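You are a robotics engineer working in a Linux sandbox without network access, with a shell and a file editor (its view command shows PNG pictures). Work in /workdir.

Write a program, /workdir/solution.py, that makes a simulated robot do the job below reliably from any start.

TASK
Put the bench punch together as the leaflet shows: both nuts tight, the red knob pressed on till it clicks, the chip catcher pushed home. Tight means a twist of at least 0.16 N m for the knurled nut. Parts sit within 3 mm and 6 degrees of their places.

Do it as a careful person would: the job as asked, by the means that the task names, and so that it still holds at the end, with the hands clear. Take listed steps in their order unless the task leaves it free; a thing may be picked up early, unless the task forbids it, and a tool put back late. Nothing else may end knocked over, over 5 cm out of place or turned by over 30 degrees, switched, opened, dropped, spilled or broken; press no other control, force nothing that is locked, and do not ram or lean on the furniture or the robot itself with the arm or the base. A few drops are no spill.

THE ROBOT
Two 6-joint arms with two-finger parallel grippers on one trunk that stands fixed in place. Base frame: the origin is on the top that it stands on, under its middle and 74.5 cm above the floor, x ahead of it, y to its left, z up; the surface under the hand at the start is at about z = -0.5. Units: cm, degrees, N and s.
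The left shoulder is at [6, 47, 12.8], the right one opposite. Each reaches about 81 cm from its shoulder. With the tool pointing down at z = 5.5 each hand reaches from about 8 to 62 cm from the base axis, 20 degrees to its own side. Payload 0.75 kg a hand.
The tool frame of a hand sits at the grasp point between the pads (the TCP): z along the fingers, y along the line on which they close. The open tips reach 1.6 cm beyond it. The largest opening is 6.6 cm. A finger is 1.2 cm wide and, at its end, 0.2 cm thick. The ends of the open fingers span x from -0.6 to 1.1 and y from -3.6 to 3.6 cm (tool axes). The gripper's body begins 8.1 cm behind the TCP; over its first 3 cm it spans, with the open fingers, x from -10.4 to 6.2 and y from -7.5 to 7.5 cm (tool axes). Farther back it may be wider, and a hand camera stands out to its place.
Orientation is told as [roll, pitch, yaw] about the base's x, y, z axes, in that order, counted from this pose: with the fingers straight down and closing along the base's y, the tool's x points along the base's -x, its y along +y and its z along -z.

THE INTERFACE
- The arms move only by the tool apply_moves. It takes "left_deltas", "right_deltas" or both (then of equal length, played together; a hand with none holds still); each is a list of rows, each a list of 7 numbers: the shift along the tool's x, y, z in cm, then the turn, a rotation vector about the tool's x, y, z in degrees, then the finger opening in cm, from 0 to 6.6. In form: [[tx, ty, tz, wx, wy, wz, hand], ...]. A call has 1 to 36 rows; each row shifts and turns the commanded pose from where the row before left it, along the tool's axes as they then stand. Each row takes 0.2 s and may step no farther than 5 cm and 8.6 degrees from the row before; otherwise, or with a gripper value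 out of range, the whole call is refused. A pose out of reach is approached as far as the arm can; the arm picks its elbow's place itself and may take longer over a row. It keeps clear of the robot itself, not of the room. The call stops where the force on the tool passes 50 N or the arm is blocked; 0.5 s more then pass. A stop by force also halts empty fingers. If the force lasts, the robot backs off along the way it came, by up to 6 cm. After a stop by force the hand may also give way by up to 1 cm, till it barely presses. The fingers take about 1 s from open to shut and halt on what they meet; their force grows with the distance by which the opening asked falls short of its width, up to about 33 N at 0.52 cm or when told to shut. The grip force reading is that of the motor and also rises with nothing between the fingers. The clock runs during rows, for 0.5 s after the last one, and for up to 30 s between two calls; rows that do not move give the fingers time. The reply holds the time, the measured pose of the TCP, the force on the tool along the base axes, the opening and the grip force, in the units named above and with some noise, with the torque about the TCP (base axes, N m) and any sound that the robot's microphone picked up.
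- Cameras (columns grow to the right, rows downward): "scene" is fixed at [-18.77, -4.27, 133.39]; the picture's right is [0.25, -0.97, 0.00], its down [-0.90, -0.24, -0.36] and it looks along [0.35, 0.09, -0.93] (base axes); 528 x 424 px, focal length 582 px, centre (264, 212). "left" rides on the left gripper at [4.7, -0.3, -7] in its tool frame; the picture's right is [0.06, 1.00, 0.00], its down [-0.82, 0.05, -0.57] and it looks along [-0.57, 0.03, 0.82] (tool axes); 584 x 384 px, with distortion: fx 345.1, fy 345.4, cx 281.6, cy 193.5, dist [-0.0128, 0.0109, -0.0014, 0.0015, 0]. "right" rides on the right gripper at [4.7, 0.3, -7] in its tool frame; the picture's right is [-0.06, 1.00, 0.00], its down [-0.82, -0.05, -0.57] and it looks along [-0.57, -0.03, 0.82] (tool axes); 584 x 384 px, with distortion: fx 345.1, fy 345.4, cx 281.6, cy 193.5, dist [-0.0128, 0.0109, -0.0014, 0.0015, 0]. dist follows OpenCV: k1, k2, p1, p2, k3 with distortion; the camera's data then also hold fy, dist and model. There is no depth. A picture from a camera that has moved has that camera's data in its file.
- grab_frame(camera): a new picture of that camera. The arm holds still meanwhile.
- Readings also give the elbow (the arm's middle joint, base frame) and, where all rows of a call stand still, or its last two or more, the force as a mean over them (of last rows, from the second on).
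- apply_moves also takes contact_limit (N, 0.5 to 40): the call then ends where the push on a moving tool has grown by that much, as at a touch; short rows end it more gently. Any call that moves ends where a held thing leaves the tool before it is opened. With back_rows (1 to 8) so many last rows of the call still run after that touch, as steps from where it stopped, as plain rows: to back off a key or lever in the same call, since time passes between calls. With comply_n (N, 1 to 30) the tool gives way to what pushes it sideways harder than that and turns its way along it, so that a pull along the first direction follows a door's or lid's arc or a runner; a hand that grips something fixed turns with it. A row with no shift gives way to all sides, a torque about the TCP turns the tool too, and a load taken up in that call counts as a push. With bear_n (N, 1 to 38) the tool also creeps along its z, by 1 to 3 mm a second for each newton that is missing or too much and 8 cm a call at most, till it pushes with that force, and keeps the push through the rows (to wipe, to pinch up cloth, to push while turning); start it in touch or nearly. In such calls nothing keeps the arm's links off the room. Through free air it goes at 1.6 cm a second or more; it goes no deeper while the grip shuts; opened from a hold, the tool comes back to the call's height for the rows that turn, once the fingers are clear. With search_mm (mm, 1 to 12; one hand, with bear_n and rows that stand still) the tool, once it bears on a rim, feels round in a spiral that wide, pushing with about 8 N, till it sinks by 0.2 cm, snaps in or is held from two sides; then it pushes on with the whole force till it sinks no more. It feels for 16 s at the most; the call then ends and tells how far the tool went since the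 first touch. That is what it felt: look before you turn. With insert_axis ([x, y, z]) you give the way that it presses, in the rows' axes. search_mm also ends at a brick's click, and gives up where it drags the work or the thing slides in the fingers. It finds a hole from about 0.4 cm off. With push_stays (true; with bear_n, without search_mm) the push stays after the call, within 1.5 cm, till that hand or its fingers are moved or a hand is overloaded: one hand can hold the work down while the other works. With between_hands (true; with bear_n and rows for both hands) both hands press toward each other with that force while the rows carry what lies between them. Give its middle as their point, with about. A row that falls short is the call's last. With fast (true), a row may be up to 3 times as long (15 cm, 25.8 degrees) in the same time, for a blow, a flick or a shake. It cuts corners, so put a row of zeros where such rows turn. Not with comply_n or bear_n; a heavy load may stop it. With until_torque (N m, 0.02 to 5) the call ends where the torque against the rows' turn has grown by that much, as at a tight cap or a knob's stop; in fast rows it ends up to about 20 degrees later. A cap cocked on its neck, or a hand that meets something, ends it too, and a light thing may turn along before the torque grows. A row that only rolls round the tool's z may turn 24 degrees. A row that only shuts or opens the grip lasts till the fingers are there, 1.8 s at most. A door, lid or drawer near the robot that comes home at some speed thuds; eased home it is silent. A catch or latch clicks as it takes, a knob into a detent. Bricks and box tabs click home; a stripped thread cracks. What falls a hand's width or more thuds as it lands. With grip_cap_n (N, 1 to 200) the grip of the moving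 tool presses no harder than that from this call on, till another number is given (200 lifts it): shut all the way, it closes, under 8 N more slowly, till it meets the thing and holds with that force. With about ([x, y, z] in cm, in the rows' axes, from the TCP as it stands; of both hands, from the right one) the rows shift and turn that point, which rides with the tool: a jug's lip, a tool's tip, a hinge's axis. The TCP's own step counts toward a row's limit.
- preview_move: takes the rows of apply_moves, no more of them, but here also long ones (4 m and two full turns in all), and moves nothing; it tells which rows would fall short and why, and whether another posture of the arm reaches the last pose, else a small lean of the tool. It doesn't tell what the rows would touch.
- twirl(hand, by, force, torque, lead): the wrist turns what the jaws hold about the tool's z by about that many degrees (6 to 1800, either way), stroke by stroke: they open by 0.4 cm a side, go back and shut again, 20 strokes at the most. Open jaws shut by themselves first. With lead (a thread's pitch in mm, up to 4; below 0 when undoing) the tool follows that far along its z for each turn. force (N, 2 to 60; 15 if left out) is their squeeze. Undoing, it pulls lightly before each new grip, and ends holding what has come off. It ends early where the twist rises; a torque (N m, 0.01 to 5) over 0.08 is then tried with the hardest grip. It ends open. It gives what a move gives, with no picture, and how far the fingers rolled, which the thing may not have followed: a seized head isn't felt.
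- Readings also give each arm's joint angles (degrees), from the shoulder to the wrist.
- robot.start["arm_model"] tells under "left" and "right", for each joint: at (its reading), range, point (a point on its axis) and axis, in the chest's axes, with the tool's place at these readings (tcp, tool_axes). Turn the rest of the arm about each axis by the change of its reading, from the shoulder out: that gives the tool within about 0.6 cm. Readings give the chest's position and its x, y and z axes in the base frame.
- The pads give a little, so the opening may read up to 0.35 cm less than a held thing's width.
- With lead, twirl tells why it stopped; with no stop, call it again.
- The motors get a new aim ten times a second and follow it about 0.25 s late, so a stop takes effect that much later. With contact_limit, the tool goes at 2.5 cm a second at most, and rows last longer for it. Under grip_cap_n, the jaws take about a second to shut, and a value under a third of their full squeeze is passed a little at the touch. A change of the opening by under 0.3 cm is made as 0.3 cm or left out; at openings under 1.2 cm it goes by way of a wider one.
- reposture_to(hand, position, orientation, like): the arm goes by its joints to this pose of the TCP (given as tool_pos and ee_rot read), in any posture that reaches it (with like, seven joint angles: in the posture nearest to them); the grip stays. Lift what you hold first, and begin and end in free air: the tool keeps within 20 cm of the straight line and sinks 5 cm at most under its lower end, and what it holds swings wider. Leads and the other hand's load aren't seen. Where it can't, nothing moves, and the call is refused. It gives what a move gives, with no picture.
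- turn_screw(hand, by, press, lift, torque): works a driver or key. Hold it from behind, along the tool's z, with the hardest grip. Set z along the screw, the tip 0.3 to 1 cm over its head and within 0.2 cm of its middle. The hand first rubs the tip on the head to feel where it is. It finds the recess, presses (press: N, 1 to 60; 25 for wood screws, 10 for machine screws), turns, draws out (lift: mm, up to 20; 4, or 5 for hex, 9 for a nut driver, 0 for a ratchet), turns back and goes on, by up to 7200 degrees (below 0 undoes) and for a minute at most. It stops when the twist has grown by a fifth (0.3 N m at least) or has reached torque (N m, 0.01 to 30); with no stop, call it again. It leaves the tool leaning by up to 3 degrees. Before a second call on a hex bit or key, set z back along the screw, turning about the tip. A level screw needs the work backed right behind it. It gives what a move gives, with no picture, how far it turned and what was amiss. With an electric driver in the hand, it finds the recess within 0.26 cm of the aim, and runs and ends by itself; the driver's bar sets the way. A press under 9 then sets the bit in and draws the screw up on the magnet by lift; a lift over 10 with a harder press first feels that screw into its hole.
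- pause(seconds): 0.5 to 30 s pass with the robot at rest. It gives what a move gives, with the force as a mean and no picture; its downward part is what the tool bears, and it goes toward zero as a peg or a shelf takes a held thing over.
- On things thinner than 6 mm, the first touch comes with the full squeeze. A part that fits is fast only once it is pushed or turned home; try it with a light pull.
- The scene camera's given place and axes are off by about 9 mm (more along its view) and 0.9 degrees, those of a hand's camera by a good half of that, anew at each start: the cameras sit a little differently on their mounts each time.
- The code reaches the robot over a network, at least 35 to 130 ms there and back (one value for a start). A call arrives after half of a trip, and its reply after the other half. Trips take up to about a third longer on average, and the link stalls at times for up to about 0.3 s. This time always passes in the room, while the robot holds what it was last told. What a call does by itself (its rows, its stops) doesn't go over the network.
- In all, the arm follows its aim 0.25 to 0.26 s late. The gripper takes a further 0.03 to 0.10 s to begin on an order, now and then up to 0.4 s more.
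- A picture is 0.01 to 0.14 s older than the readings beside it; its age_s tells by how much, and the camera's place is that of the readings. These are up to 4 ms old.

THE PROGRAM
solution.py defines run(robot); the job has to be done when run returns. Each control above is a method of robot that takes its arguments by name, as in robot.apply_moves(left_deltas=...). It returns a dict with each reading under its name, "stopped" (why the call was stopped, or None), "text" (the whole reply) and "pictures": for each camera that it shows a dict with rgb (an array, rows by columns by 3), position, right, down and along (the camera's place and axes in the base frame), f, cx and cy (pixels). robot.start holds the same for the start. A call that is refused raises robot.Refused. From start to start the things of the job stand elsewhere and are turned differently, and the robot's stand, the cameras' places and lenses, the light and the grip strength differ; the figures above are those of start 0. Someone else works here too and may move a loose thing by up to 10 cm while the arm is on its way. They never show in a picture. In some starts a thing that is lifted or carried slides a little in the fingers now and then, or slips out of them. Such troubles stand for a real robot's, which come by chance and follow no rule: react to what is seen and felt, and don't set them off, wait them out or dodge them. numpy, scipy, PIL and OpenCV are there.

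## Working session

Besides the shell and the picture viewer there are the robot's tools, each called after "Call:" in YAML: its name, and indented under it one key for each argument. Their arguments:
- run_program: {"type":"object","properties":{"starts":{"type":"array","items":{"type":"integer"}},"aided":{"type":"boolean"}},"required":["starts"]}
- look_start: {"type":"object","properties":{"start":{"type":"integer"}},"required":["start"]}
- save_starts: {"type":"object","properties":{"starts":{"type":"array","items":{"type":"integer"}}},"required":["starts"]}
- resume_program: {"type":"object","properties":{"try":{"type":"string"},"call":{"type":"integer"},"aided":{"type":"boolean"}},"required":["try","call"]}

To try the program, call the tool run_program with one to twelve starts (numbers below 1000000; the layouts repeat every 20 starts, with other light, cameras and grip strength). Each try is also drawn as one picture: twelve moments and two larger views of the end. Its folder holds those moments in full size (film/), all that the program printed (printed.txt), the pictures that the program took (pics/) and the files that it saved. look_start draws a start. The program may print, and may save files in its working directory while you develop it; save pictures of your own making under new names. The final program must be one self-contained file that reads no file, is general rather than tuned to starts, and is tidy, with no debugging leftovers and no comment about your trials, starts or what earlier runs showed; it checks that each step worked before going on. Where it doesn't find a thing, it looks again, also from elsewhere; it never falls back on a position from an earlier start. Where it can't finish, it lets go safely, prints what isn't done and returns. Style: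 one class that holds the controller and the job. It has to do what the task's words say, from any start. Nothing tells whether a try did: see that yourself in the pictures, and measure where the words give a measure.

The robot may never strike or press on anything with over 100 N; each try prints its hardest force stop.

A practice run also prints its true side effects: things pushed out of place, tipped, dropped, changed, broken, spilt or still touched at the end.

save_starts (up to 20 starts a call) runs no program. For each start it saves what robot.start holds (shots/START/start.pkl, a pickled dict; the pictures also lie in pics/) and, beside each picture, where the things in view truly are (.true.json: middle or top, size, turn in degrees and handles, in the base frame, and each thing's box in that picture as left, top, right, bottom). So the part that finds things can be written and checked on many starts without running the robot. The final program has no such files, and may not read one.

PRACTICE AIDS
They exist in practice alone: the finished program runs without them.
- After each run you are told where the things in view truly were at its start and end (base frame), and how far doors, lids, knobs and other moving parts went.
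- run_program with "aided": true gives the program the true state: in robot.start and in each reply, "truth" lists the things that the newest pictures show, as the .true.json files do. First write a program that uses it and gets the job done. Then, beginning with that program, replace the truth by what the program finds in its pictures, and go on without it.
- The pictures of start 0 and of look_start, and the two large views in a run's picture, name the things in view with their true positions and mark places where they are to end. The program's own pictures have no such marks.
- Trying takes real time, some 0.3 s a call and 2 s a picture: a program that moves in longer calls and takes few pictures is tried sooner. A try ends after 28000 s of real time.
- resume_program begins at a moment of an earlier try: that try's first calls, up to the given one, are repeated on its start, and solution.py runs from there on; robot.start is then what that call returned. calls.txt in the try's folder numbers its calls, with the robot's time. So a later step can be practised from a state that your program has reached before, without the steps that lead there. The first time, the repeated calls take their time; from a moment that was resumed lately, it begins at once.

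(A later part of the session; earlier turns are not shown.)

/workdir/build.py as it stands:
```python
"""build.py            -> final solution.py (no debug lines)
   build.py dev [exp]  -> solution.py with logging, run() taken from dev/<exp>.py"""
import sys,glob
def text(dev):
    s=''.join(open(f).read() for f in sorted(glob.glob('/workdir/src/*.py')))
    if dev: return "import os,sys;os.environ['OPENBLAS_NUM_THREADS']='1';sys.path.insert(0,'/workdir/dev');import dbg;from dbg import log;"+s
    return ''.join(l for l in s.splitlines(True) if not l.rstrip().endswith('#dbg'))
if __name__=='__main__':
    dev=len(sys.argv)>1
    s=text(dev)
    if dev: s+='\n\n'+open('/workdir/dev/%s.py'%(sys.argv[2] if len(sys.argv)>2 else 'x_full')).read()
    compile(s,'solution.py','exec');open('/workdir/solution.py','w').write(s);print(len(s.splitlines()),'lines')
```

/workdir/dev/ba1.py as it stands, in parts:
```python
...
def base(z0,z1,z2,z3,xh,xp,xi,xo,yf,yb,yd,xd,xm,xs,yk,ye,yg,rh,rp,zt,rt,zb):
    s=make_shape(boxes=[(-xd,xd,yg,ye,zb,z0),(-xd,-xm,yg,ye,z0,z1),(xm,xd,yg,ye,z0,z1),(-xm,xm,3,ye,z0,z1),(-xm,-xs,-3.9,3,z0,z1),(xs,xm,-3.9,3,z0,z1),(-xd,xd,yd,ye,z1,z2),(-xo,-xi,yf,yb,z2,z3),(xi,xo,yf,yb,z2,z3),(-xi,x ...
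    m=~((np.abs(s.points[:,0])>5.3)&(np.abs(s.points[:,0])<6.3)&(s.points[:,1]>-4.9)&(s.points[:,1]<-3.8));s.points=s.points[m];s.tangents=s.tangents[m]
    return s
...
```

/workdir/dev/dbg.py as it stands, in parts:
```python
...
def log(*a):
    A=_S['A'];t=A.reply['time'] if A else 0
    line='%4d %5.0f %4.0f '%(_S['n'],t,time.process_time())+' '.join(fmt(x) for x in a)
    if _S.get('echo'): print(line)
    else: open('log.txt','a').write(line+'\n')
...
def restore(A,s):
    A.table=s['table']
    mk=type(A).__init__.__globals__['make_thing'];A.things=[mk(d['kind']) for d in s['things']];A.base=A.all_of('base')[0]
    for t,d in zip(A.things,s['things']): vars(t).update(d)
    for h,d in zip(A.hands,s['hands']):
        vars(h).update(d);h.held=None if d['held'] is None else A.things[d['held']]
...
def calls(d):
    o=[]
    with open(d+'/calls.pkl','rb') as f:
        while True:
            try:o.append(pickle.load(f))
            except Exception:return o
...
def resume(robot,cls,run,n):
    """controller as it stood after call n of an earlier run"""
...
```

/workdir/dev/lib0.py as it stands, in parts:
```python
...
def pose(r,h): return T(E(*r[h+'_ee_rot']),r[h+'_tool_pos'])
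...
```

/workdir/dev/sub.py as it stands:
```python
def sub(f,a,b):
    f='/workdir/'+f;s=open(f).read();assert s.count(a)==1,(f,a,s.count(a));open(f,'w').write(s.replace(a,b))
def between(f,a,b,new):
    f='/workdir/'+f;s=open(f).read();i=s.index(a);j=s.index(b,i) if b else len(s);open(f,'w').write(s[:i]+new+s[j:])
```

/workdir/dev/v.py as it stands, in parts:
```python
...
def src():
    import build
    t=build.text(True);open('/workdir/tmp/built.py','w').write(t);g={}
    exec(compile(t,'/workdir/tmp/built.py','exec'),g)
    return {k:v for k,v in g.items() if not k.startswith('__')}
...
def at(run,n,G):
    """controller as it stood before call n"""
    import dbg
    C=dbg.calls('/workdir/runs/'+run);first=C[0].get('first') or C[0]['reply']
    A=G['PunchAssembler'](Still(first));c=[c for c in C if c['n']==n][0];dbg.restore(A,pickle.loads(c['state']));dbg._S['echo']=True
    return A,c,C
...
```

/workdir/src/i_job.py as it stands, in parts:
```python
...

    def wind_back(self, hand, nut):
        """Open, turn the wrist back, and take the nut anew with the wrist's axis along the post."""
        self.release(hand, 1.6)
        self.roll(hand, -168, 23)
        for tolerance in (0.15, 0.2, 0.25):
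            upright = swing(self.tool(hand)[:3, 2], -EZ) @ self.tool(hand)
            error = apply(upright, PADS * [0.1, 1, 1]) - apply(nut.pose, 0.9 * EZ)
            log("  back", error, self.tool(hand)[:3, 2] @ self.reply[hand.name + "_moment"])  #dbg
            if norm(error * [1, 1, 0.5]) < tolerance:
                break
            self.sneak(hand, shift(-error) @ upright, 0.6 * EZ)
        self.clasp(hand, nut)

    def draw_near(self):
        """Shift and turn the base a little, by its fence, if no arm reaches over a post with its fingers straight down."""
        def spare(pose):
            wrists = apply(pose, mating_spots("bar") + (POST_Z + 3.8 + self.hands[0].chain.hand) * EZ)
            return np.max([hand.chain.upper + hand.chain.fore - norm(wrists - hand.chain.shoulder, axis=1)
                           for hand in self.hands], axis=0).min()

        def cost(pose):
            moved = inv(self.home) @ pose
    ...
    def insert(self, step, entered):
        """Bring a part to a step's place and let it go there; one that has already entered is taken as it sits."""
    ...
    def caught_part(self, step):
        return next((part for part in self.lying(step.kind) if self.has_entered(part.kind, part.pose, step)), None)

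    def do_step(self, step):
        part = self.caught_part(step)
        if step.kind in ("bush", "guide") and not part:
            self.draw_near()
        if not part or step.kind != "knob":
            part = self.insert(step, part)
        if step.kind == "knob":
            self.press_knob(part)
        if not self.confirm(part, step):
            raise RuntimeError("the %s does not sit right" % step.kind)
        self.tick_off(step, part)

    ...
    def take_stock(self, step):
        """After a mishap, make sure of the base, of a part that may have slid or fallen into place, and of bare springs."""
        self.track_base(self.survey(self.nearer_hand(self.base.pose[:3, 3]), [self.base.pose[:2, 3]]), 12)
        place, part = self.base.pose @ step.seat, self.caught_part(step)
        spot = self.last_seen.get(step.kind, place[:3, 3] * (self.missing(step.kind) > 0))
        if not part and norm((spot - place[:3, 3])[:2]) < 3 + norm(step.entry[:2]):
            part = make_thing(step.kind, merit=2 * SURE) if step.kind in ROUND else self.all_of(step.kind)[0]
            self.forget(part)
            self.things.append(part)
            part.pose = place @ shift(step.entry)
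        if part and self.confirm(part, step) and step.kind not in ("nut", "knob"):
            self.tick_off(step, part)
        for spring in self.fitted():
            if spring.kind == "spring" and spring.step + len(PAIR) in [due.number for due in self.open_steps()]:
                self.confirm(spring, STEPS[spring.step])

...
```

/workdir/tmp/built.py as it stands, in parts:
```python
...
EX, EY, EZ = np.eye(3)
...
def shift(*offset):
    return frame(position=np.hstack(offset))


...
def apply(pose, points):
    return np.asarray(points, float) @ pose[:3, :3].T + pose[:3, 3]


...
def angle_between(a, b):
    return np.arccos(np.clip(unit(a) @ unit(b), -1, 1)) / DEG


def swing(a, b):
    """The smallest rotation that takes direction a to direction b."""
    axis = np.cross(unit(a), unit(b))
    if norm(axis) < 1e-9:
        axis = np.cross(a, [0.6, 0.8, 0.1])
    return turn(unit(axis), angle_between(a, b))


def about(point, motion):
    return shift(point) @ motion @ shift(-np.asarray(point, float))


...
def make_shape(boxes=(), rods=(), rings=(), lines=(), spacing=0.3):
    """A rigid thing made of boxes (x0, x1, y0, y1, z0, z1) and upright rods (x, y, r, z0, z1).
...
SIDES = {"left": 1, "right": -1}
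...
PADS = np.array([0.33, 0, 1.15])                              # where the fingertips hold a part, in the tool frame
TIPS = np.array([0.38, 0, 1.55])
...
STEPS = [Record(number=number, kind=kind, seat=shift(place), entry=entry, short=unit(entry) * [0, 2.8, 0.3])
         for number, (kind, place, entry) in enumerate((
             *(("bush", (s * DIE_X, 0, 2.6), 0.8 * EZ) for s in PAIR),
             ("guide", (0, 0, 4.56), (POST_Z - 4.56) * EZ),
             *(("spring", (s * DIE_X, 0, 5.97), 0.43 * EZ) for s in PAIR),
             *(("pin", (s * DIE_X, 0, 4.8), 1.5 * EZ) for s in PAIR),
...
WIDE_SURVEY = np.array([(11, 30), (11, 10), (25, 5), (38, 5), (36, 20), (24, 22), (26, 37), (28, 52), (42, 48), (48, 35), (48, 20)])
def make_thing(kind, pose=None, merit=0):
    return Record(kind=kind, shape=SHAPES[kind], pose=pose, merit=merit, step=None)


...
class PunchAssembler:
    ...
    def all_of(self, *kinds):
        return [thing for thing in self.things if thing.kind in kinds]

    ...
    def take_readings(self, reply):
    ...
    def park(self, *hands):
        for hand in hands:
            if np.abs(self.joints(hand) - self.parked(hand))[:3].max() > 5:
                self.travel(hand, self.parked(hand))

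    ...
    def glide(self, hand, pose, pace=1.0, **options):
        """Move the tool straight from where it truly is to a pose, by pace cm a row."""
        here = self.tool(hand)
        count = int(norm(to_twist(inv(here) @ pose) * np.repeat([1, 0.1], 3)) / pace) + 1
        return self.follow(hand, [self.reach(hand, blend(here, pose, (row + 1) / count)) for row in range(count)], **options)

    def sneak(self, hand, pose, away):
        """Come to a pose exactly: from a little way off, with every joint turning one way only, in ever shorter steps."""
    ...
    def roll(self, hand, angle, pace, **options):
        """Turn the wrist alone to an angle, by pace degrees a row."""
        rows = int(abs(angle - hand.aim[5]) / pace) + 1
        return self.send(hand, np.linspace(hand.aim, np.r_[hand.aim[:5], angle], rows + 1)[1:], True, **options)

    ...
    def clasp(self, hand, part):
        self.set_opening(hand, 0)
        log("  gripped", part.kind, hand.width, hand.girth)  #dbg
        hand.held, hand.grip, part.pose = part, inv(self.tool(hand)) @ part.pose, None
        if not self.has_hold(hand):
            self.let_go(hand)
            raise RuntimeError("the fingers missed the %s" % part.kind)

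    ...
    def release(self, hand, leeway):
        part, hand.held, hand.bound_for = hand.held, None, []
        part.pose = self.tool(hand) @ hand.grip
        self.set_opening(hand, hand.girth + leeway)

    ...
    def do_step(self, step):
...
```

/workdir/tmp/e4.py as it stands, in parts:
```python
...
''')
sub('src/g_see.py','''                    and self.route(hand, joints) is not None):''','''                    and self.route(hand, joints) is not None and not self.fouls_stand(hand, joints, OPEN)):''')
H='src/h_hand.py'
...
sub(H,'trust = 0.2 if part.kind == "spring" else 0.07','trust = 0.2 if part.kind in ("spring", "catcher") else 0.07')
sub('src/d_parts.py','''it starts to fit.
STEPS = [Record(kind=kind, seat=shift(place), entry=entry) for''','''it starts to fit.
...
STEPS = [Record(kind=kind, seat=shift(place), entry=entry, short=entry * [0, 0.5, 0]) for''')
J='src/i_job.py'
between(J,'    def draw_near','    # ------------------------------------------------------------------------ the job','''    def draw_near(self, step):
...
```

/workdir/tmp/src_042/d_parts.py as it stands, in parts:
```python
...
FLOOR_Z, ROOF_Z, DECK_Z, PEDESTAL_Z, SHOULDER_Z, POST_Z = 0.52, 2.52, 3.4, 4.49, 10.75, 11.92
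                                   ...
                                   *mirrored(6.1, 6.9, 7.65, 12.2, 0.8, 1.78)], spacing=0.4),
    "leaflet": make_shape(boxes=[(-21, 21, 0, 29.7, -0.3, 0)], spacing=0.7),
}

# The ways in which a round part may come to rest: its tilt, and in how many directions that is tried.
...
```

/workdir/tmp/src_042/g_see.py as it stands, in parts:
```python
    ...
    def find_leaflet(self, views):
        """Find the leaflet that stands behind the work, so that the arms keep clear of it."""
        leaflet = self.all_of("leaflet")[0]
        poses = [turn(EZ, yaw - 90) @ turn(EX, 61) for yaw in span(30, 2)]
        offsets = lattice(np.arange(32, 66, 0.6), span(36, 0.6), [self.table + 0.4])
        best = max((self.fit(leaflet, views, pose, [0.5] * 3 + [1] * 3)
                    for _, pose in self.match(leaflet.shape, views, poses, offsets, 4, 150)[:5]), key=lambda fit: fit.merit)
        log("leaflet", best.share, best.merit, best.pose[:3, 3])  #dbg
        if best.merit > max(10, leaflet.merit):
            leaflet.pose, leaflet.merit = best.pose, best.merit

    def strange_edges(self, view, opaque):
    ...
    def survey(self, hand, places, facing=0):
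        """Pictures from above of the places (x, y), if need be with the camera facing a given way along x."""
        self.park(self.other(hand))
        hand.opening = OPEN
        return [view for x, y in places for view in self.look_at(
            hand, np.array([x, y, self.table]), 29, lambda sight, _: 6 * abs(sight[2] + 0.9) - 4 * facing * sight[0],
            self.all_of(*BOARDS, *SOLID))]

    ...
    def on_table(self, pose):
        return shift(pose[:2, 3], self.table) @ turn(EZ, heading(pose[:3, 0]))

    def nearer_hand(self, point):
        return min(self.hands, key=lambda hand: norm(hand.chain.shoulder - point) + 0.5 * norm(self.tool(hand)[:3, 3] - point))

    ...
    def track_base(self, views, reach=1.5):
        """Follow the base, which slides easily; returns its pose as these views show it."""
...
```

```bash
cd /workdir && cat > tmp/e.py <<'EOF'
import sys;sys.path.insert(0,'/workdir/dev')
from sub import *
between('src/i_job.py','    def wind_back(','    def draw_near(','''    def wind_back(self, hand, nut):
        """Open, turn the wrist back well clear of the bar, and take the nut anew with the wrist's axis along the post."""
        self.release(hand, 1.6)
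        if apply(self.tool(hand), TIPS)[2] < self.table + SHOULDER_Z + 0.45:
            self.glide(hand, shift(0, 0, 0.4) @ self.tool(hand), 0.15)
        self.roll(hand, -168, 23)
        for tolerance in (0.18, 0.22, 0.26):
            tool = self.tool(hand)
            pads = apply(tool, PADS * [0.1, 1, 1])
            error = pads - apply(nut.pose, 0.9 * EZ)
            log("  back", error, angle_between(tool[:3, 2], -EZ))  #dbg
            if norm([*error * [1, 1, 0.6], 0.12 * angle_between(tool[:3, 2], -EZ)]) < tolerance:
                break
            self.sneak(hand, shift(-error) @ about(pads, swing(tool[:3, 2], -EZ)) @ tool, 0.6 * EZ)
        self.clasp(hand, nut)

''')
sub('src/i_job.py','''        self.track_base(self.survey(self.nearer_hand(self.base.pose[:3, 3]), [self.base.pose[:2, 3]]), 12)
        place, part = self.base.pose @ step.seat, self.caught_part(step)
''','''        part = self.caught_part(step)
        self.track_base(self.survey(self.nearer_hand(self.base.pose[:3, 3]), [self.base.pose[:2, 3]]), 12)
        place, part = self.base.pose @ step.seat, part or self.caught_part(step)
''')
sub('src/d_parts.py','''    "leaflet": make_shape(boxes=[(-21, 21, 0, 29.7, -0.3, 0)], spacing=0.7),
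''','''    "leaflet": make_shape(boxes=[(-21, 21, 0, 29.7, -0.3, 0)], spacing=0.7),
    "wall": make_shape(boxes=[(-100, 100, 0, 20, 0, 80)], spacing=10),
''')
sub('src/g_see.py','''        """Find the leaflet that stands behind the work, so that the arms keep clear of it."""
        leaflet = self.all_of("leaflet")[0]
''','''        """Find the leaflet, and with it the wall at its back, so that the arms keep clear of both."""
        leaflet, wall = self.all_of("leaflet", "wall")
''')
sub('src/g_see.py','''        if best.merit > max(10, leaflet.merit):
            leaflet.pose, leaflet.merit = best.pose, best.merit
''','''        if best.merit > max(20, leaflet.merit):
            leaflet.pose, leaflet.merit = best.pose, best.merit
            wall.pose = self.on_table(best.pose @ shift(leaflet.shape.high * EY)) @ shift(0, 5, 0)
''')
EOF
python3 tmp/e.py && python3 build.py dev; grep -v "every row is in reach" runs/045_start82/log.txt | grep -B3 -A3 preview | cut -c1-200 | awk '/preview/{n++; if(n%60!=1)next} {print}' | head -30; awk '$1>=140 && $1<=168' runs/045_start84/log.txt | cut -c1-190 | tail -22
```

```text
1947 lines
 144   317   74   seen [0.03 -0.07 -1.05 0.03 -0.02 -1.11] TRUE [0.00 0.00 11.60]t2 y159 base [0.04 -0.23 -0.17]
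 145   324   74   slide 5.01 [-0.11 -0.16 5.10 -0.11 0.08 5.04]
 146   324   74   in hand guide 0.71 128.29 True [0.00 -0.00 0.00 -0.11 -0.08 0.15]
 146   324   74   base 0.72 44.93 True [0.03 -0.05 -0.00 0.15 0.01 0.16]
 146   324   74   bound? [-0.14 -0.03 5.11 -0.14 0.11 5.03] TRUE [0.00 0.00 10.40]t2 y159 base [0.05 -0.29 -0.17]
 147   327   74   slide 3.81 [-0.10 -0.00 4.02 -0.10 0.04 3.90]
 148   329   74   slide 2.72 [-0.09 -0.08 2.97 -0.09 0.04 2.81]
 149   332   74   slide 1.67 [-0.12 -0.05 2.06 -0.12 0.05 1.93]
 150   334   74   slide 0.76 [-0.12 -0.03 1.03 -0.12 0.02 0.93]
 151   336   74   slide -0.27 [-0.18 -0.02 0.34 -0.18 0.02 0.18]
 157   345   75   base 0.59 629.54 True [-0.01 -0.10 0.06 -0.13 0.26 0.14]
 157   345   75   trace 28:0.4 32:0.6 32:0.6 32:0.6 17:0.3
 157   345   75 confirm guide 0.55 28.12 0.39 [-0.21 0.29 -0.28 10.04 0.07 0.03] TRUE [-0.03 0.09 5.50]t0 y159 base [0.00 -0.37 -0.17]
 159   347   76   base 0.58 960.46 False [-0.07 0.43 0.18 0.66 -0.51 -0.50]
 159   347   76   trace 73:0.5 72:0.5 74:0.5 75:0.5 -6:0.3
 159   347   76 confirm guide 0.61 73.38 0.48 [-0.07 -0.25 0.43 -2.78 0.87 0.72] TRUE [-0.04 0.09 5.50]t0 y159 base [0.08 0.05 -0.17]
 159   347   76 TROUBLE 2 the guide does not sit right
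 161   350   78   base 0.79 423.47 True [0.03 -0.26 0.14 -0.09 0.28 0.44]
 165   358   79   base 0.73 865.47 True [-0.11 -0.02 0.12 -0.22 -0.12 -0.08]
 165   358   79   trace 99:0.0 99:0.0 99:0.0 81:0.1 31:0.3
 165   358   79 confirm guide 0.84 98.81 0.05 [-0.02 0.02 0.03 -0.55 -0.24 -0.04] TRUE [-0.03 0.09 5.50]t0 y159 base [-0.09 -0.18 -0.17]
 165   358   79 DONE 2 guide
```

```bash
cd /workdir && f(){ awk -v a=$2 -v b=$3 '$1>=a && $1<=b' runs/045_start$1/log.txt | grep -v "every row" | cut -c1-190; echo; }; f 89 432 456; f 92 712 730; f 97 168 215 | grep -v "in hand\|  base "
```

```text
 433   991  105     sneak 3 [0.03 0.17 0.00] [0.05 0.12 -0.18 0.25 0.13 0.44]
 434   992  105   gripped nut 2.44 2.64
 436   995  105   in hand nut 0.92 72.10 True [0.03 -0.01 -0.03 -0.43 -0.98 0.01]
 438  1002  106   in hand nut 0.96 75.03 True [0.00 -0.00 -0.00 0.01 -0.11 0.00]
 438  1002  106   base 0.80 396.04 True [0.01 -0.08 0.04 -0.37 -0.32 -0.06]
 443  1010  106 TROUBLE 8 the right hand met something
 449  1018  107   in hand nut 0.72 56.19 True [-0.01 0.00 0.02 0.20 -0.06 0.00]
 455  1028  109   base 0.84 736.16 True [-0.03 -0.02 0.04 -0.15 -0.20 -0.13]

 715  1504  118 inspect catcher 2 catcher 0.63 54.43 tilt 1.12 [27.92 23.45 0.30] [0.14 0.02 0.42]
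 716  1510  119 plan catcher 1.73 l18:2.0 l19:1.0 [22.07 -0.49]
 718  1515  119   before grip 0.26 61.17 [0.14 -0.04 -0.00 -0.01 0.02 0.29]
 718  1515  119 TROUBLE 11 the catcher is no longer where it was seen
 720  1519  121   base 0.79 838.43 True [0.02 0.05 0.06 -0.70 0.03 0.11]
 724  1528  122 inspect catcher 2 catcher 0.34 -13.12 tilt 1.78 [27.67 25.54 0.28] [-0.25 2.10 -0.02]

 171   353   62     sneak 3 [-0.07 0.09 -0.06] [-0.03 -0.05 0.14 -0.10 -0.16 -0.02]
 171   353   62   hover 4 [-0.17 0.06 0.37 -0.17 0.08 0.31]
 172   357   62   down 6.56 [-0.05 0.05 6.78 -0.05 0.09 6.73]
 173   357   63   seen [-0.06 0.05 -0.60 -0.06 0.08 -0.62] TRUE [-0.08 -0.11 12.50]t0 y172 base [0.64 0.07 0.17]
 174   365   63   slide 5.46 [0.05 -0.10 5.80 0.05 0.11 5.79]
 175   365   63   bound? [0.00 -0.01 5.94 -0.00 0.07 5.68] TRUE [0.01 -0.10 11.50]t1 y172 base [0.64 0.07 0.17]
 176   372   63   slide 4.64 [0.04 -0.11 5.16 0.04 0.19 5.20]
 177   372   64   bound? [0.07 0.06 5.33 0.07 0.07 5.10] TRUE [0.01 -0.10 10.90]t1 y172 base [0.71 0.08 0.17]
 178   375   64   slide 4.03 [0.07 0.04 4.69 0.07 0.13 4.72]
 179   377   64   slide 3.42 [0.09 -0.04 4.40 0.09 0.11 4.50]
 180   377   64   bound? [0.11 0.04 4.52 0.11 0.06 4.40] TRUE [0.01 -0.10 10.10]t0 y172 base [0.73 0.10 0.17]
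 181   384   64   slide 3.22 [0.09 -0.14 3.92 0.09 0.11 3.91]
 182   384   65   bound? [0.07 0.04 4.01 0.06 0.05 3.78] TRUE [0.01 -0.10 9.60]t1 y172 base [0.75 0.08 0.17]
 183   387   65   slide 2.71 [0.07 -0.02 3.31 0.07 0.09 3.29]
 184   389   65   slide 2.01 [0.05 -0.03 2.39 0.05 0.10 2.41]
 185   391   65   slide 1.11 [0.06 -0.08 2.02 0.06 0.10 2.07]
 186   391   65   bound? [0.04 -0.01 2.22 0.04 0.02 1.94] TRUE [0.01 -0.10 7.70]t1 y172 base [0.76 0.08 0.17]
 187   399   65   slide 0.92 [0.05 -0.15 1.51 0.05 0.09 1.49]
 188   399   65   bound? [0.04 0.00 1.67 0.04 0.05 1.30] TRUE [0.10 0.01 7.10]t1 y173 base [0.68 0.02 0.17]
 189   401   65   slide 0.37 [0.05 -0.03 1.28 0.05 0.13 1.27]
 190   401   66   bound? [0.03 0.03 1.51 0.02 0.06 1.06] TRUE [0.11 -0.09 6.90]t2 y173 base [0.68 0.03 0.17]
 191   408   66   slide 0.21 [0.08 -0.11 1.03 0.08 0.04 0.98]
 192   408   66   bound? [0.04 0.01 1.07 0.04 0.05 0.94] TRUE [0.11 -0.09 6.60]t1 y173 base [0.66 0.11 0.17]
 193   410   66   slide -0.23 [0.05 -0.04 1.06 0.05 0.06 0.97]
 194   410   67   bound? [0.06 -0.02 1.06 0.06 0.04 1.01] TRUE [0.11 -0.09 6.60]t1 y173 base [0.67 0.09 0.17]
 195   418   67   slide -0.24 [0.14 -0.18 0.99 0.14 0.10 1.00]
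 196   418   67   bound? [0.08 -0.00 0.97 0.08 0.11 0.95] TRUE [0.11 -0.09 6.60]t1 y173 base [0.69 0.06 0.17]
 197   426   67   slide -0.33 [0.15 -0.22 0.93 0.15 0.05 0.99]
 198   426   67   bound? [0.05 -0.02 1.05 0.05 0.06 0.83] TRUE [0.11 -0.09 6.50]t2 y174 base [0.69 0.07 0.17]
 199   434   67   slide -0.25 [0.18 -0.33 1.01 0.18 -0.01 1.05]
 200   434   68   bound? [0.07 -0.02 0.99 0.07 0.10 1.00] TRUE [0.11 -0.09 6.60]t2 y175 base [0.69 0.07 0.17]
 201   441   68   slide -0.30 [0.17 -0.28 0.94 0.17 -0.07 0.92]
 202   441   68   bound? [0.05 -0.02 0.97 0.05 0.08 0.85] TRUE [0.00 0.00 6.50]t2 y176 base [0.74 -0.00 0.17]
 203   449   68   slide -0.33 [0.16 -0.23 0.90 0.16 -0.05 0.90]
 204   449   69   bound? [0.06 -0.01 0.93 0.06 0.10 0.88] TRUE [0.01 -0.10 6.50]t2 y176 base [0.74 0.07 0.17]
 204   449   69 TROUBLE 2 the guide sticks
 213   472   71   trace 101:0.1 101:0.1 99:0.1 101:0.1 100:0.1
 213   472   71 confirm guide 0.85 100.99 0.06 [0.05 0.01 0.05 -0.40 -0.08 -0.06] TRUE [0.00 0.00 5.50]t0 y176 base [0.68 0.14 0.17]
 213   472   71 DONE 2 guide
```

```bash
cd /workdir && grep DONE runs/045_start68/log.txt; cat dev/x_one.py; sed -n '500,505p' runs/045_start68/calls.txt
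```

```text
  92   212   56 DONE 0 bush
 122   272   61 DONE 1 bush
 164   368   66 DONE 2 guide
 193   437   71 DONE 3 spring
 221   498   76 DONE 4 spring
 256   580   81 DONE 5 pin
 332   720   91 DONE 6 pin
 364   793   96 DONE 7 bar
 524  1118  103 DONE 8 nut
 899  1819  164 DONE 9 nut
 938  1902  170 DONE 10 knob
1057  2087  182 DONE 11 catcher
import traceback
def run(robot):
    A=dbg.resume(robot,PunchAssembler,'037_start51',208);A.home=A.base.pose
    try:
        p=min(A.lying('spring'),key=lambda p:norm(p.pose[:3,3]-A.base.pose[:3,3]));A.confirm(p,STEPS[3]);A.tick_off(STEPS[3],p)
        t=A.tick_off
        def tick(s,p): t(s,p);raise KeyboardInterrupt
        A.tick_off=tick;A.work()
    except KeyboardInterrupt: pass
    except Exception: log(traceback.format_exc());print('EXC')
500 1089.3 s apply_moves
501 1091.1 s apply_moves
502 1093.0 s apply_moves
503 1094.2 s apply_moves
504 1096.1 s apply_moves
505 1097.7 s apply_moves
```

```bash
cd /workdir && python3 - <<'EOF'
import sys;sys.path.insert(0,'dev')
import dbg
C=dbg.calls('runs/045_start68');print([(c['n'],c['name'],c['reply'].get('time')) for c in C[521:527]])
EOF
grep -n " 111[6-9]\.\| 112[0-4]\." runs/045_start68/calls.txt; cat > dev/x_one.py <<'EOF'
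import traceback
def run(robot):
    A=dbg.resume(robot,PunchAssembler,'045_start68',524);A.home=A.base.pose
    L=A.all_of('leaflet')[0];A.things.append(make_thing('wall',A.on_table(L.pose@shift(L.shape.high*EY))@shift(0,5,0)))
    try:
        A.do_step(STEPS[9])
        for facing in (1,-1):
            for h in A.hands: log('wide',facing,h.name,len(A.survey(h,WIDE_SURVEY*[1,SIDES[h.name]],facing)))
        A.park(*A.hands)
    except Exception: log(traceback.format_exc());print('EXC')
EOF
python3 build.py dev x_one
```

```text
[(521, 'apply_moves', 1114.9), (522, 'grab_frame', None), (523, 'apply_moves', 1118.3), (524, 'grab_frame', None), (525, 'apply_moves', 1123.0), (526, 'grab_frame', None)]
523:523 1118.3 s apply_moves
524:524 1118.4 s grab_frame
525:525 1123.0 s apply_moves
526:526 1123.1 s grab_frame
1952 lines
```

Call:
resume_program:
  try: "045_start68"
  call: 524
  aided: true

```text
start 68: the program ran to its end; ended at 1375 s after 119 calls; force stops 0; side effects: none; picture: runs/046_start68/film.png
truly, at the start (base frame, cm): bench punch base middle [22.8, -3.9, 5.3], turned 36.0 degrees; chip catcher middle [19.4, 30.6, 1.0], turned -149.0 degrees; guide block middle [39.8, 30.2, 1.8], turned -107.0 degrees; press bar middle [30.3, 23.1, 2.2], turned -97.0 degrees; die bush middle [16.0, -24.1, 1.0], turned -97.0 degrees; punch spring middle [25.7, -24.9, 1.3], turned -97.0 degrees; cutter pin middle [24.3, -21.1, 2.5], turned 31.0 degrees; die bush middle [19.8, -35.3, 1.0], turned -160.0 degrees; punch spring middle [27.6, -29.3, 1.3], turned -79.0 degrees; cutter pin middle [29.9, -39.5, 1.7], turned -8.0 degrees; knurled nut middle [12.1, -20.0, 0.8], turned -46.0 degrees; knurled nut middle [8.9, -31.3, 0.8], turned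 24.0 degrees; palm knob middle [17.1, 14.3, 1.5], turned 58.0 degrees; punch leaflet middle [49.5, -6.6, 12.6], turned -97.0 degrees; punch parts board middle [21.8, -28.0, 1.1], turned -97.0 degrees; punch bar board middle [28.1, 23.3, 0.2], turned -97.0 degrees
truly, at the end (base frame, cm): bench punch base middle [22.1, -4.8, 5.3], turned 36.0 degrees; chip catcher middle [19.4, 30.6, 1.0], turned -149.0 degrees; guide block middle [22.2, -4.8, 4.8], turned 36.0 degrees; press bar middle [22.1, -4.8, 9.8], turned -144.0 degrees; knurled nut middle [13.8, -10.7, 10.8], turned -27.0 degrees; knurled nut middle [30.4, 1.2, 10.8], turned 10.0 degrees; palm knob middle [17.1, 14.3, 1.5], turned 58.0 degrees; punch leaflet middle [49.5, -6.6, 12.6], turned -97.0 degrees; punch bar board middle [28.1, 23.3, 0.2], turned -97.0 degrees; punch parts board middle [21.8, -28.0, 1.1], turned -97.0 degrees
EXC
```

```bash
cd /workdir && grep -v "every row\|bear\|in hand\|gripped" runs/046_start68/log.txt | cut -c1-170 | tail -75
```

```text
 528  1125    2 inspect nut 2 nut 0.92 17.73 tilt 1.21 [9.11 -31.23 0.14] [0.01 -0.00 0.05]
 530  1131    5   >> preview_move None right hand would fall short: row 5 (row 5: the arm would meet the robot's body; short by 0.4 cm and 0.0 degrees; no clear posture r
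 532  1131    5   >> preview_move None right hand would fall short: row 5 (row 5: the arm would meet the robot's body; short by 0.5 cm and 0.0 degrees; no clear posture r
 533  1131    5 plan nut 2.39 r3:1.5 r2:2.2 [30.89 2.19]
 535  1139    5   before grip 0.92 117.83 [0.00 0.05 0.01 -0.01 0.04 0.00]
 539  1146    5     sneak 3 [-0.13 0.05 -0.01] [0.47 -0.42 0.33 0.03 0.47 0.33]
 544  1156    6   base 0.98 75.43 True [-0.05 0.06 -0.02 0.36 0.04 0.23]
 548  1164    6     sneak 3 [-0.08 0.02 0.09] [0.03 0.16 0.13 0.13 0.08 0.32]
 548  1164    6   hover 0 [-0.05 0.07 0.49]
 549  1168    6   down 0.42 [-0.09 0.04 0.78]
 550  1168    6   base 0.71 61.93 True [-0.01 -0.05 -0.03 0.03 0.09 0.17]
 550  1168    6   seen [-0.01 0.04 -0.42] TRUE [-10.22 0.14 11.50]t0 y-26 [10.20 0.00 12.20]t0 y1 base [-0.02 -0.06 0.03]
 554  1178    6   stroke [-0.04 0.02 0.76] TRUE [-10.22 0.14 11.50]t0 y-26 [10.20 0.00 12.20]t0 y-163 base [-0.02 -0.06 0.03]
 556  1184    6   back [0.02 -0.05 -0.35] 5.26
 560  1191    6     sneak 3 [0.06 -0.05 -0.09] [0.03 0.31 0.76 0.29 0.62 -0.13]
 560  1191    6   back [0.07 -0.05 -0.09] 0.34
 566  1208    7   stroke [-0.02 0.02 0.67] TRUE [-10.22 0.14 11.50]t0 y-26 [10.20 0.00 12.00]t0 y-117 base [-0.02 -0.06 0.03]
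 568  1214    7   back [-0.01 -0.00 -0.18] 0.28
 574  1229    7   stroke [-0.01 0.02 0.58] TRUE [-10.22 0.14 11.50]t0 y-26 [10.20 0.00 11.90]t0 y-73 base [-0.02 -0.06 0.03]
 576  1235    7   back [-0.06 -0.29 -0.18] 1.03
 580  1242    7     sneak 3 [-0.05 0.02 0.05] [0.10 -0.13 -0.34 -0.13 -0.31 -0.01]
 580  1242    7   back [-0.05 0.02 0.05] 0.17
 586  1256    7   stroke [-0.00 0.02 0.45] TRUE [-10.22 0.14 11.50]t0 y-26 [10.20 0.00 11.80]t0 y-28 base [-0.02 -0.06 0.03]
 588  1262    7   back [-0.02 -0.04 0.08] 0.27
 594  1278    7   stroke [-0.04 0.02 0.35] TRUE [-10.22 0.14 11.50]t0 y-26 [10.20 0.00 11.70]t0 y17 base [-0.02 -0.06 0.03]
 596  1283    7   back [0.02 -0.03 -0.24] 0.49
 602  1300    8   stroke [-0.02 0.05 0.26] TRUE [-10.22 0.14 11.50]t0 y-26 [10.20 0.00 11.60]t0 y63 base [-0.02 -0.06 0.03]
 605  1307    8   back [-0.25 0.10 -0.73] 1.49
 609  1314    8     sneak 3 [0.00 -0.05 -0.06] [-0.02 -0.06 0.00 0.01 -0.12 -0.03]
 609  1314    8   back [0.00 -0.05 -0.06] 0.18
 615  1330    8   stroke [0.05 0.09 0.22] TRUE [-10.22 0.14 11.50]t0 y-26 [10.20 0.00 11.50]t0 y107 base [-0.02 -0.06 0.03]
 618  1337    8   back [0.04 -0.02 -0.14] 0.68
 621  1340    8   >> apply_moves stopped in row 13 (right hand): the torque grew by the amount asked; the commanded pose is now the measured one stopped in row 13 (right 
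 623  1348    8   twist 0.11 -61.43 -62.75
 624  1349    8   twist 0.21 -60.63 -62.25
 625  1350    8   twist 0.26 -59.83 -61.25
 626  1351    8   twist 0.23 -59.03 -60.75
 627  1352    8   twist 0.24 -58.23 -59.85
 628  1352    8   twist 0.31 -57.43 -59.03
 629  1353    8   twist 0.31 -56.63 -58.24
 630  1354    8   twist 0.35 -55.83 -57.55
 631  1355    8   twist 0.36 -55.03 -56.76
 633  1357    8   stroke [-0.04 0.03 0.05] TRUE [-10.22 0.14 11.50]t0 y-26 [10.20 0.00 11.50]t0 y11 base [-0.02 -0.06 0.03]
 636  1362    8   back [1.76 -0.56 -0.51] 0.94
 640  1369    8     sneak 3 [-0.05 -0.11 0.12] [0.03 0.19 0.12 0.08 -0.24 0.22]
 640  1369    8   back [-0.05 -0.11 0.12] 0.19
 643  1375    8 Traceback (most recent call last):
  File "solution.py", line 1948, in run
    A.do_step(STEPS[9])
    ~~~~~~~~~^^^^^^^^^^
  File "solution.py", line 1847, in do_step
    part = self.insert(step, part)
  File "solution.py", line 1833, in insert
    self.screw_down(hand, place)
    ~~~~~~~~~~~~~~~^^^^^^^^^^^^^
  File "solution.py", line 1636, in screw_down
    self.wind_back(hand, hand.held)
    ~~~~~~~~~~~~~~^^^^^^^^^^^^^^^^^
  File "solution.py", line 1653, in wind_back
    self.clasp(hand, nut)
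    ~~~~~~~~~~^^^^^^^^^^^
  File "solution.py", line 1445, in clasp
    raise RuntimeError("the fingers missed the %s" % part.kind)
RuntimeError: the fingers missed the nut
```

```bash
cd /workdir && cat > tmp/t.py <<'EOF'
import sys,json,glob;sys.path.insert(0,'/workdir/dev')
import v,numpy as np,dbg,pickle
G=v.src();globals().update(G);np.set_printoptions(precision=2)
A,c,C=v.at('046_start68',600,G);D={c['n']:c for c in C};h=A.hands[1]
for n in [*range(596,607),*range(615,624),*range(630,638)]:
    c=D[n];r=c['reply']
    if c['name']!='apply_moves': continue
    dbg.restore(A,pickle.loads(D[n+1]['state']));aim=pickle.loads(c['state'])['hands'][1]['aim'];A.take_readings(r)
    print(n,len(c['kw']['right_deltas']),apply(A.tool(h),TIPS)-[0,0,A.table+10.59],'lag',aim-h.read,'sag',h.sag[:5],r['right_width'],r['right_wrist_force'])
EOF
python3 tmp/t.py; grep -n "def screw_down" -A18 src/i_job.py
```

```text
596 15 [31.02  2.49  0.67] lag [ 0.29 -1.47 -0.33  0.22  0.12 -0.46] sag [ 0.33 -0.98  0.16  0.13 -0.1 ] 4.19 [0.7, 2.7, 0.9]
597 2 [30.94  2.46  0.73] lag [ 0.24 -1.56 -0.05  0.18 -0.27 -0.02] sag [ 0.29 -1.07  0.04  0.14 -0.17] 2.53 [-6.6, -13.6, -0.2]
598 6 [31.01  2.49  0.64] lag [0.32 0.35 0.42 0.19 0.29 0.24] sag [ 0.29 -1.07  0.04  0.14 -0.17] 2.4 [-1.0, -2.1, 11.7]
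599 36 [30.77  2.54  0.45] lag [0.37 0.32 0.12 0.13 0.52 9.67] sag [ 0.29 -1.07  0.04  0.14 -0.17] 2.4 [-2.0, -4.1, 8.6]
600 1 [30.82  2.53  0.44] lag [0.37 0.3  0.13 0.12 0.49 0.87] sag [ 0.29 -1.07  0.04  0.14 -0.17] 2.4 [-3.8, -8.9, 7.2]
601 6 [30.81  2.54  0.44] lag [ 0.29 -0.94 -0.21  0.1   0.04  0.21] sag [ 0.29 -1.07  0.04  0.14 -0.17] 2.4 [4.9, 10.2, 9.2]
603 2 [30.81  2.55  0.44] lag [ 0.29 -0.97 -0.15  0.1   0.01  0.2 ] sag [ 0.37 -0.35 -0.46  0.08  0.11] 4.19 [-0.8, 1.1, 1.2]
604 4 [30.84  2.51  0.08] lag [ 0.29 -0.77 -0.62  0.2   0.07  0.2 ] sag [ 0.37 -1.36 -0.22  0.17 -0.03] 4.19 [-7.0, -13.6, -1.9]
605 15 [30.74  2.64  0.09] lag [-0.03 -1.15  0.1   0.07 -0.4  -0.47] sag [ 0.37 -1.36 -0.22  0.17 -0.03] 4.19 [-8.3, -14.1, -1.6]
606 4 [31.08  2.68  1.47] lag [-0.   -2.17 -0.25  0.26  0.18 -0.25] sag [ 0.27 -1.42  0.15  0.16  0.08] 4.19 [7.2, 15.7, 3.0]
616 2 [30.82  2.58  0.55] lag [ 0.16 -1.49 -0.68  0.22 -0.13 -0.24] sag [ 0.31 -1.34 -0.28  0.12 -0.23] 4.19 [-2.5, -3.5, -1.8]
617 4 [30.86  2.66  0.81] lag [ 0.15 -0.62 -0.97  0.25  0.37 -0.26] sag [ 0.29 -1.37 -0.57  0.15  0.27] 4.19 [-4.0, -6.4, 0.5]
618 15 [31.06  2.58  0.65] lag [ 0.18 -0.93 -0.71  0.18  0.18 -0.68] sag [ 0.29 -1.37 -0.57  0.15  0.27] 4.19 [-6.6, -11.6, -3.6]
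619 2 [31.16  2.7   0.66] lag [ 0.19 -1.11 -0.37  0.25  0.3  -0.26] sag [ 0.33 -1.86  0.03  0.15  0.2 ] 2.43 [-2.2, -4.3, -0.2]
620 6 [31.17  2.71  0.65] lag [ 0.33 -0.41  0.55  0.17  0.42 -0.03] sag [ 0.33 -1.86  0.03  0.15  0.2 ] 2.4 [0.1, -0.7, 6.1]
621 36 [31.14  1.76  0.54] lag [  0.4   -0.22  -0.02   0.36   0.08 222.23] sag [ 0.   -0.45  0.05  0.    0.  ] 2.4 [-3.6, -7.5, 0.0]
622 6 [31.16  1.76  0.53] lag [0.01 1.64 0.47 0.07 0.43 0.61] sag [ 0.   -0.45  0.05  0.    0.  ] 2.4 [5.7, 8.9, 14.2]
623 1 [31.15  1.76  0.53] lag [ 0.02  1.21  1.27  0.02 -0.25  1.31] sag [ 0.   -0.45  0.05  0.    0.  ] 2.4 [-3.7, -9.3, 7.0]
630 1 [31.12  1.73  0.43] lag [ 0.02  1.22  1.06  0.04 -0.07  1.71] sag [ 0.   -0.45  0.05  0.    0.  ] 2.4 [-0.6, -1.8, 8.3]
631 1 [31.12  1.72  0.42] lag [ 0.03  1.27  0.95  0.02 -0.    1.72] sag [ 0.   -0.45  0.05  0.    0.  ] 2.4 [-1.0, -1.7, 8.1]
632 6 [31.11  1.73  0.44] lag [-0.03 -0.66  0.45  0.04 -0.34  0.47] sag [ 0.   -0.45  0.05  0.    0.  ] 2.4 [-4.2, -5.4, -1.7]
634 2 [31.07  1.68  0.44] lag [-0.06 -0.64  0.41  0.08 -0.46  0.64] sag [-0.03  0.11  0.81  0.05 -0.41] 4.19 [-4.6, -7.7, -2.6]
635 4 [31.06  1.54  0.07] lag [-0.04  0.16  0.21  0.17 -0.41  0.95] sag [-0.01 -0.59  0.61  0.14 -0.51] 4.19 [-7.4, -14.6, -2.8]
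636 5 [32.76  1.96  0.1 ] lag [ 1.39  0.2   0.26  0.65  1.15 -0.39] sag [-0.01 -0.59  0.61  0.14 -0.51] 4.19 [4.8, 4.3, 0.5]
637 4 [31.06  2.46  1.05] lag [ 0.21 -1.29  0.84  0.29 -0.33  1.09] sag [-0.06 -0.54  0.44  0.19 -0.35] 4.19 [8.9, 15.9, 2.9]
98:    def screw_down(self, hand, place):
99-        """Turn the nut down stroke by stroke until it stands well over the twist asked for, as far as the pads allow."""
100-        twist = 2.2 * TIGHT
101-        for _ in range(15):
102-            pose = self.tool(hand) @ hand.grip
103-            self.bear(hand, -5 * EZ)
104-            stuck = not self.roll(hand, 160, 9, until_torque=0.12)
105-            tight = stuck and self.tighten(hand, twist)
106-            self.bear(hand, 0 * EZ)
107-            hand.grip = inv(self.tool(hand)) @ pose
108-            self.check_grip(hand, self.look(hand))
109-            log("  stroke", self.gaps(hand, place), dbg.truth(self, "nut"))  #dbg
110-            if tight and self.height(hand, place) < 0.45:
111-                return
112-            twist = max(twist - 0.3 * TIGHT * stuck, 1.3 * TIGHT)
113-            self.wind_back(hand, hand.held)
114-        raise RuntimeError("the nut did not come tight")
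115-
116-    def wind_back(self, hand, nut):
```

```bash
cd /workdir && cat > tmp/e.py <<'EOF'
import sys;sys.path.insert(0,'/workdir/dev')
from sub import *
sub('src/i_job.py','''SHOULDER_Z + 0.45:
            self.glide(hand, shift(0, 0, 0.4) @ self.tool(hand), 0.15)
''','''SHOULDER_Z + 0.7:
            self.glide(hand, shift(0, 0, 1.5) @ self.tool(hand), 0.3)
''')
EOF
python3 tmp/e.py && python3 build.py dev x_one
```

```text
1952 lines
```

Call:
resume_program:
  try: "045_start68"
  call: 524
  aided: true

```text
start 68: the program ran to its end; ended at 1434 s after 155 calls; force stops 0; side effects: pp nut1 is still touched; picture: runs/047_start68/film.png
truly, at the start (base frame, cm): bench punch base middle [22.8, -3.9, 5.3], turned 36.0 degrees; chip catcher middle [19.4, 30.6, 1.0], turned -149.0 degrees; guide block middle [39.8, 30.2, 1.8], turned -107.0 degrees; press bar middle [30.3, 23.1, 2.2], turned -97.0 degrees; die bush middle [16.0, -24.1, 1.0], turned -97.0 degrees; punch spring middle [25.7, -24.9, 1.3], turned -97.0 degrees; cutter pin middle [24.3, -21.1, 2.5], turned 31.0 degrees; die bush middle [19.8, -35.3, 1.0], turned -160.0 degrees; punch spring middle [27.6, -29.3, 1.3], turned -79.0 degrees; cutter pin middle [29.9, -39.5, 1.7], turned -8.0 degrees; knurled nut middle [12.1, -20.0, 0.8], turned -46.0 degrees; knurled nut middle [8.9, -31.3, 0.8], turned 24.0 degrees; palm knob middle [17.1, 14.3, 1.5], turned 58.0 degrees; punch leaflet middle [49.5, -6.6, 12.6], turned -97.0 degrees; punch parts board middle [21.8, -28.0, 1.1], turned -97.0 degrees; punch bar board middle [28.1, 23.3, 0.2], turned -97.0 degrees
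truly, at the end (base frame, cm): bench punch base middle [22.7, -4.0, 5.3], turned 37.0 degrees; chip catcher middle [19.4, 30.6, 1.0], turned -149.0 degrees; guide block middle [22.7, -4.1, 4.8], turned 37.0 degrees; press bar middle [22.7, -4.1, 9.8], turned -143.0 degrees; punch spring middle [26.0, -1.6, 6.5], turned -3.0 degrees; knurled nut middle [14.5, -10.2, 10.8], turned -26.0 degrees; knurled nut middle [30.8, 2.1, 10.8], turned -10.0 degrees; palm knob middle [17.1, 14.3, 1.5], turned 58.0 degrees; punch leaflet middle [49.5, -6.6, 12.6], turned -97.0 degrees; punch bar board middle [28.1, 23.3, 0.2], turned -97.0 degrees; punch parts board middle [21.8, -28.0, 1.1], turned -97.0 degrees
EXC
```

```bash
cd /workdir && grep -v "every row\|bear\|in hand\|gripped\|sneak" runs/047_start68/log.txt | cut -c1-150 | tail -60
```

```text
 556  1183    6   back [0.09 0.13 -0.24] 3.28
 560  1190    6   back [-0.08 0.07 0.08] 0.05
 566  1206    6   stroke [0.00 -0.03 0.63] TRUE [-10.22 0.10 11.50]t0 y-26 [10.20 0.04 12.10]t0 y-118 base [0.04 -0.08 0.03]
 568  1212    6   back [-0.08 -0.12 -0.53] 0.67
 573  1221    6   back [-0.04 -0.00 -0.05] 0.07
 579  1237    6   stroke [-0.00 -0.01 0.54] TRUE [-10.22 0.10 11.50]t0 y-26 [10.14 -0.04 11.90]t0 y-73 base [0.04 -0.08 0.03]
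 581  1243    6   back [-0.02 -0.14 -0.17] 0.37
 587  1260    6   stroke [0.04 -0.00 0.46] TRUE [-10.22 0.10 11.50]t0 y-26 [10.14 -0.04 11.80]t0 y-28 base [0.04 -0.08 0.03]
 590  1267    6   back [-0.01 -0.12 -0.10] 1.92
 594  1274    7   back [-0.05 0.06 -0.02] 0.24
 600  1292    7   stroke [0.04 0.01 0.34] TRUE [-10.22 0.10 11.50]t0 y-26 [10.14 -0.04 11.70]t0 y17 base [0.04 -0.08 0.03]
 603  1299    7   back [0.01 -0.10 0.98] 1.03
 608  1308    7   back [0.08 0.03 0.30] 0.34
 614  1325    7   stroke [0.01 -0.01 0.23] TRUE [-10.22 0.10 11.50]t0 y-26 [10.14 -0.04 11.60]t0 y63 base [0.04 -0.08 0.03]
 617  1333    7   back [0.11 0.25 0.49] 0.39
 621  1340    7   back [-0.13 0.26 -0.08] 0.49
 625  1347    7   back [0.06 -0.00 0.11] 0.54
 631  1362    7   stroke [0.03 0.01 0.13] TRUE [-10.22 0.10 11.50]t0 y-26 [10.14 -0.04 11.50]t0 y107 base [0.04 -0.08 0.03]
 634  1369    7   back [0.02 0.06 1.11] 0.47
 638  1376    7   back [-0.08 -0.04 -0.36] 0.17
 642  1383    7   back [0.09 0.00 -0.10] 0.24
 645  1387    7   >> apply_moves stopped in row 15 (right hand): the torque grew by the amount asked; the commanded pose is now the measured one stopp
 647  1394    7   twist -0.08 -45.74 -46.88
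 648  1395    7   twist 0.15 -44.94 -46.35
 649  1395    7   twist 0.16 -44.14 -45.76
 650  1396    7   twist 0.24 -43.34 -44.79
 651  1397    7   twist 0.30 -42.54 -44.32
 652  1398    7   twist 0.31 -41.74 -43.41
 653  1399    7   twist 0.31 -40.94 -42.72
 654  1400    7   twist 0.35 -40.14 -41.94
 655  1400    7   twist 0.37 -39.34 -41.12
 657  1402    8   stroke [-0.02 -0.04 0.04] TRUE [-10.22 0.10 11.50]t0 y-26 [10.14 -0.04 11.50]t0 y-5 base [0.04 -0.08 0.03]
 660  1409    8   back [0.02 -0.06 0.63] 0.59
 664  1416    8   back [0.05 0.10 0.03] 0.36
 667  1419    8   >> apply_moves stopped in row 10 (right hand): the held thing left the tool; the commanded pose is now the measured one stopped in r
 669  1425    8   twist 0.08 -83.95 -84.79
 670  1426    8   twist 0.06 -83.15 -84.10
 671  1427    8   twist 0.06 -82.35 -83.20
 672  1428    8   twist 0.12 -81.55 -82.31
 673  1429    8   twist 0.13 -80.75 -81.52
 674  1430    8   twist 0.14 -79.95 -80.72
 675  1430    8   twist 0.10 -79.15 -79.93
 676  1431    8   twist 0.09 -78.35 -79.14
 677  1432    8   twist 0.12 -77.55 -78.34
 679  1434    8 Traceback (most recent call last):
  File "solution.py", line 1948, in run
    A.do_step(STEPS[9])
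    ~~~~~~~~~^^^^^^^^^^
  File "solution.py", line 1847, in do_step
    part = self.insert(step, part)
  File "solution.py", line 1833, in insert
    self.screw_down(hand, place)
    ~~~~~~~~~~~~~~~^^^^^^^^^^^^^
  File "solution.py", line 1631, in screw_down
    self.check_grip(hand, self.look(hand))
    ~~~~~~~~~~~~~~~^^^^^^^^^^^^^^^^^^^^^^^
  File "solution.py", line 1459, in check_grip
    raise RuntimeError("the %s has slipped" % part.kind)
RuntimeError: the nut has slipped
```

```bash
cd /workdir && cat > tmp/t.py <<'EOF'
import sys,glob;sys.path.insert(0,'/workdir/dev')
import dbg,numpy as np
for d in sorted(glob.glob('runs/039_*')+glob.glob('runs/040_*')+glob.glob('runs/04[567]_*')):
    C={c['n']:c for c in dbg.calls(d)};seq=[];out=[];free=[]
    for n,c in C.items():
        if c.get('kw',{}).get('until_torque') and not c['reply']['stopped']:
            s='right' if 'right_deltas' in c['kw'] else 'left';free.append(c['reply'][s+'_moment'][2])
    for l in open(d+'/log.txt'):
        w=l.split()
        if len(w)>4 and w[3]=='twist': seq.append(float(w[4]))
        elif len(w)>4 and w[3] in('stroke','TROUBLE') and seq: out.append(','.join('%d'%round(100*x) for x in seq[1:]));seq=[]
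        elif len(w)>5 and w[3]=='DONE' and w[5]=='nut': out.append('|')
    print(d[5:].replace('_start','/'),'free %.2f %.2f'%(np.median(free),np.max(free)),' '.join(out))
EOF
python3 tmp/t.py; grep " 66[5-8] " runs/047_start68/log.txt | cut -c1-400
```

```text
039/52 free 0.10 0.14 28,27,31,33,32,38,34,37 30,35,39,58 | 26,30,31,31,28,35,38,36 18,38,35,39,38,38,39,38 36,40 |
039/53 free 0.12 0.18 27,25,21,27,28,30,29,31 45 | 24,23,32,31,35,34,29,34 13,27,23,28,40,40,37,38 15,20,14,13,17,10,20,12 21,28,32,41 |
039/54 free 0.11 0.18 29,34,36,35,34,36,37,40 43 | 25,28,32,31,29,32,35,35 43 |
039/55 free 0.11 0.15 33,38,34,32,36,34,40,41 31,35,38,42,42,42,40,40 23,30,37,44 | 32,32,37,32,35,34,37,36 3,2,8,11,5,9,3,6 25,35,36,36,36,38 |
039/56 free 0.12 0.18 26,32,33,32,34,36,32,35 8,14,15,17,16,28,28,26 36,32,35,37,37,36,39 | 32,33,32,31,36,34,36,41 37,41,39,40,39,44 |
039/57 free 0.12 0.16 35,39,37,41,40,43,46,42 39,46 | 37,37,41,43,38,40,40,45 37,46 |
 665  1417    8   gripped nut 2.50 2.64
 666  1419    8   bear [-0.00 -0.00 -5.00] [-3.30 -9.40 4.60] [0.01 0.00 0.00]
 667  1419    8   >> apply_moves stopped in row 10 (right hand): the held thing left the tool; the commanded pose is now the measured one stopped in row 10 (right hand): the held thing left the tool; the commanded pose is now the measured one
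 668  1424    8   bear [-0.00 -0.00 -8.00] [-3.50 -8.00 6.60] [0.04 0.04 -0.03]
numpy/_core/fromnumeric.py:3860: RuntimeWarning: Mean of empty slice.
  return _methods._mean(a, axis=axis, dtype=dtype,
numpy/_core/_methods.py:144: RuntimeWarning: invalid value encountered in scalar divide
  ret = ret.dtype.type(ret / rcount)
Traceback (most recent call last):
  File "/workdir/tmp/t.py", line 13, in <module>
    print(d[5:].replace('_start','/'),'free %.2f %.2f'%(np.median(free),np.max(free)),' '.join(out))
                                                                        ~~~~~~^^^^^^
ValueError: zero-size array to reduction operation maximum which has no identity
```

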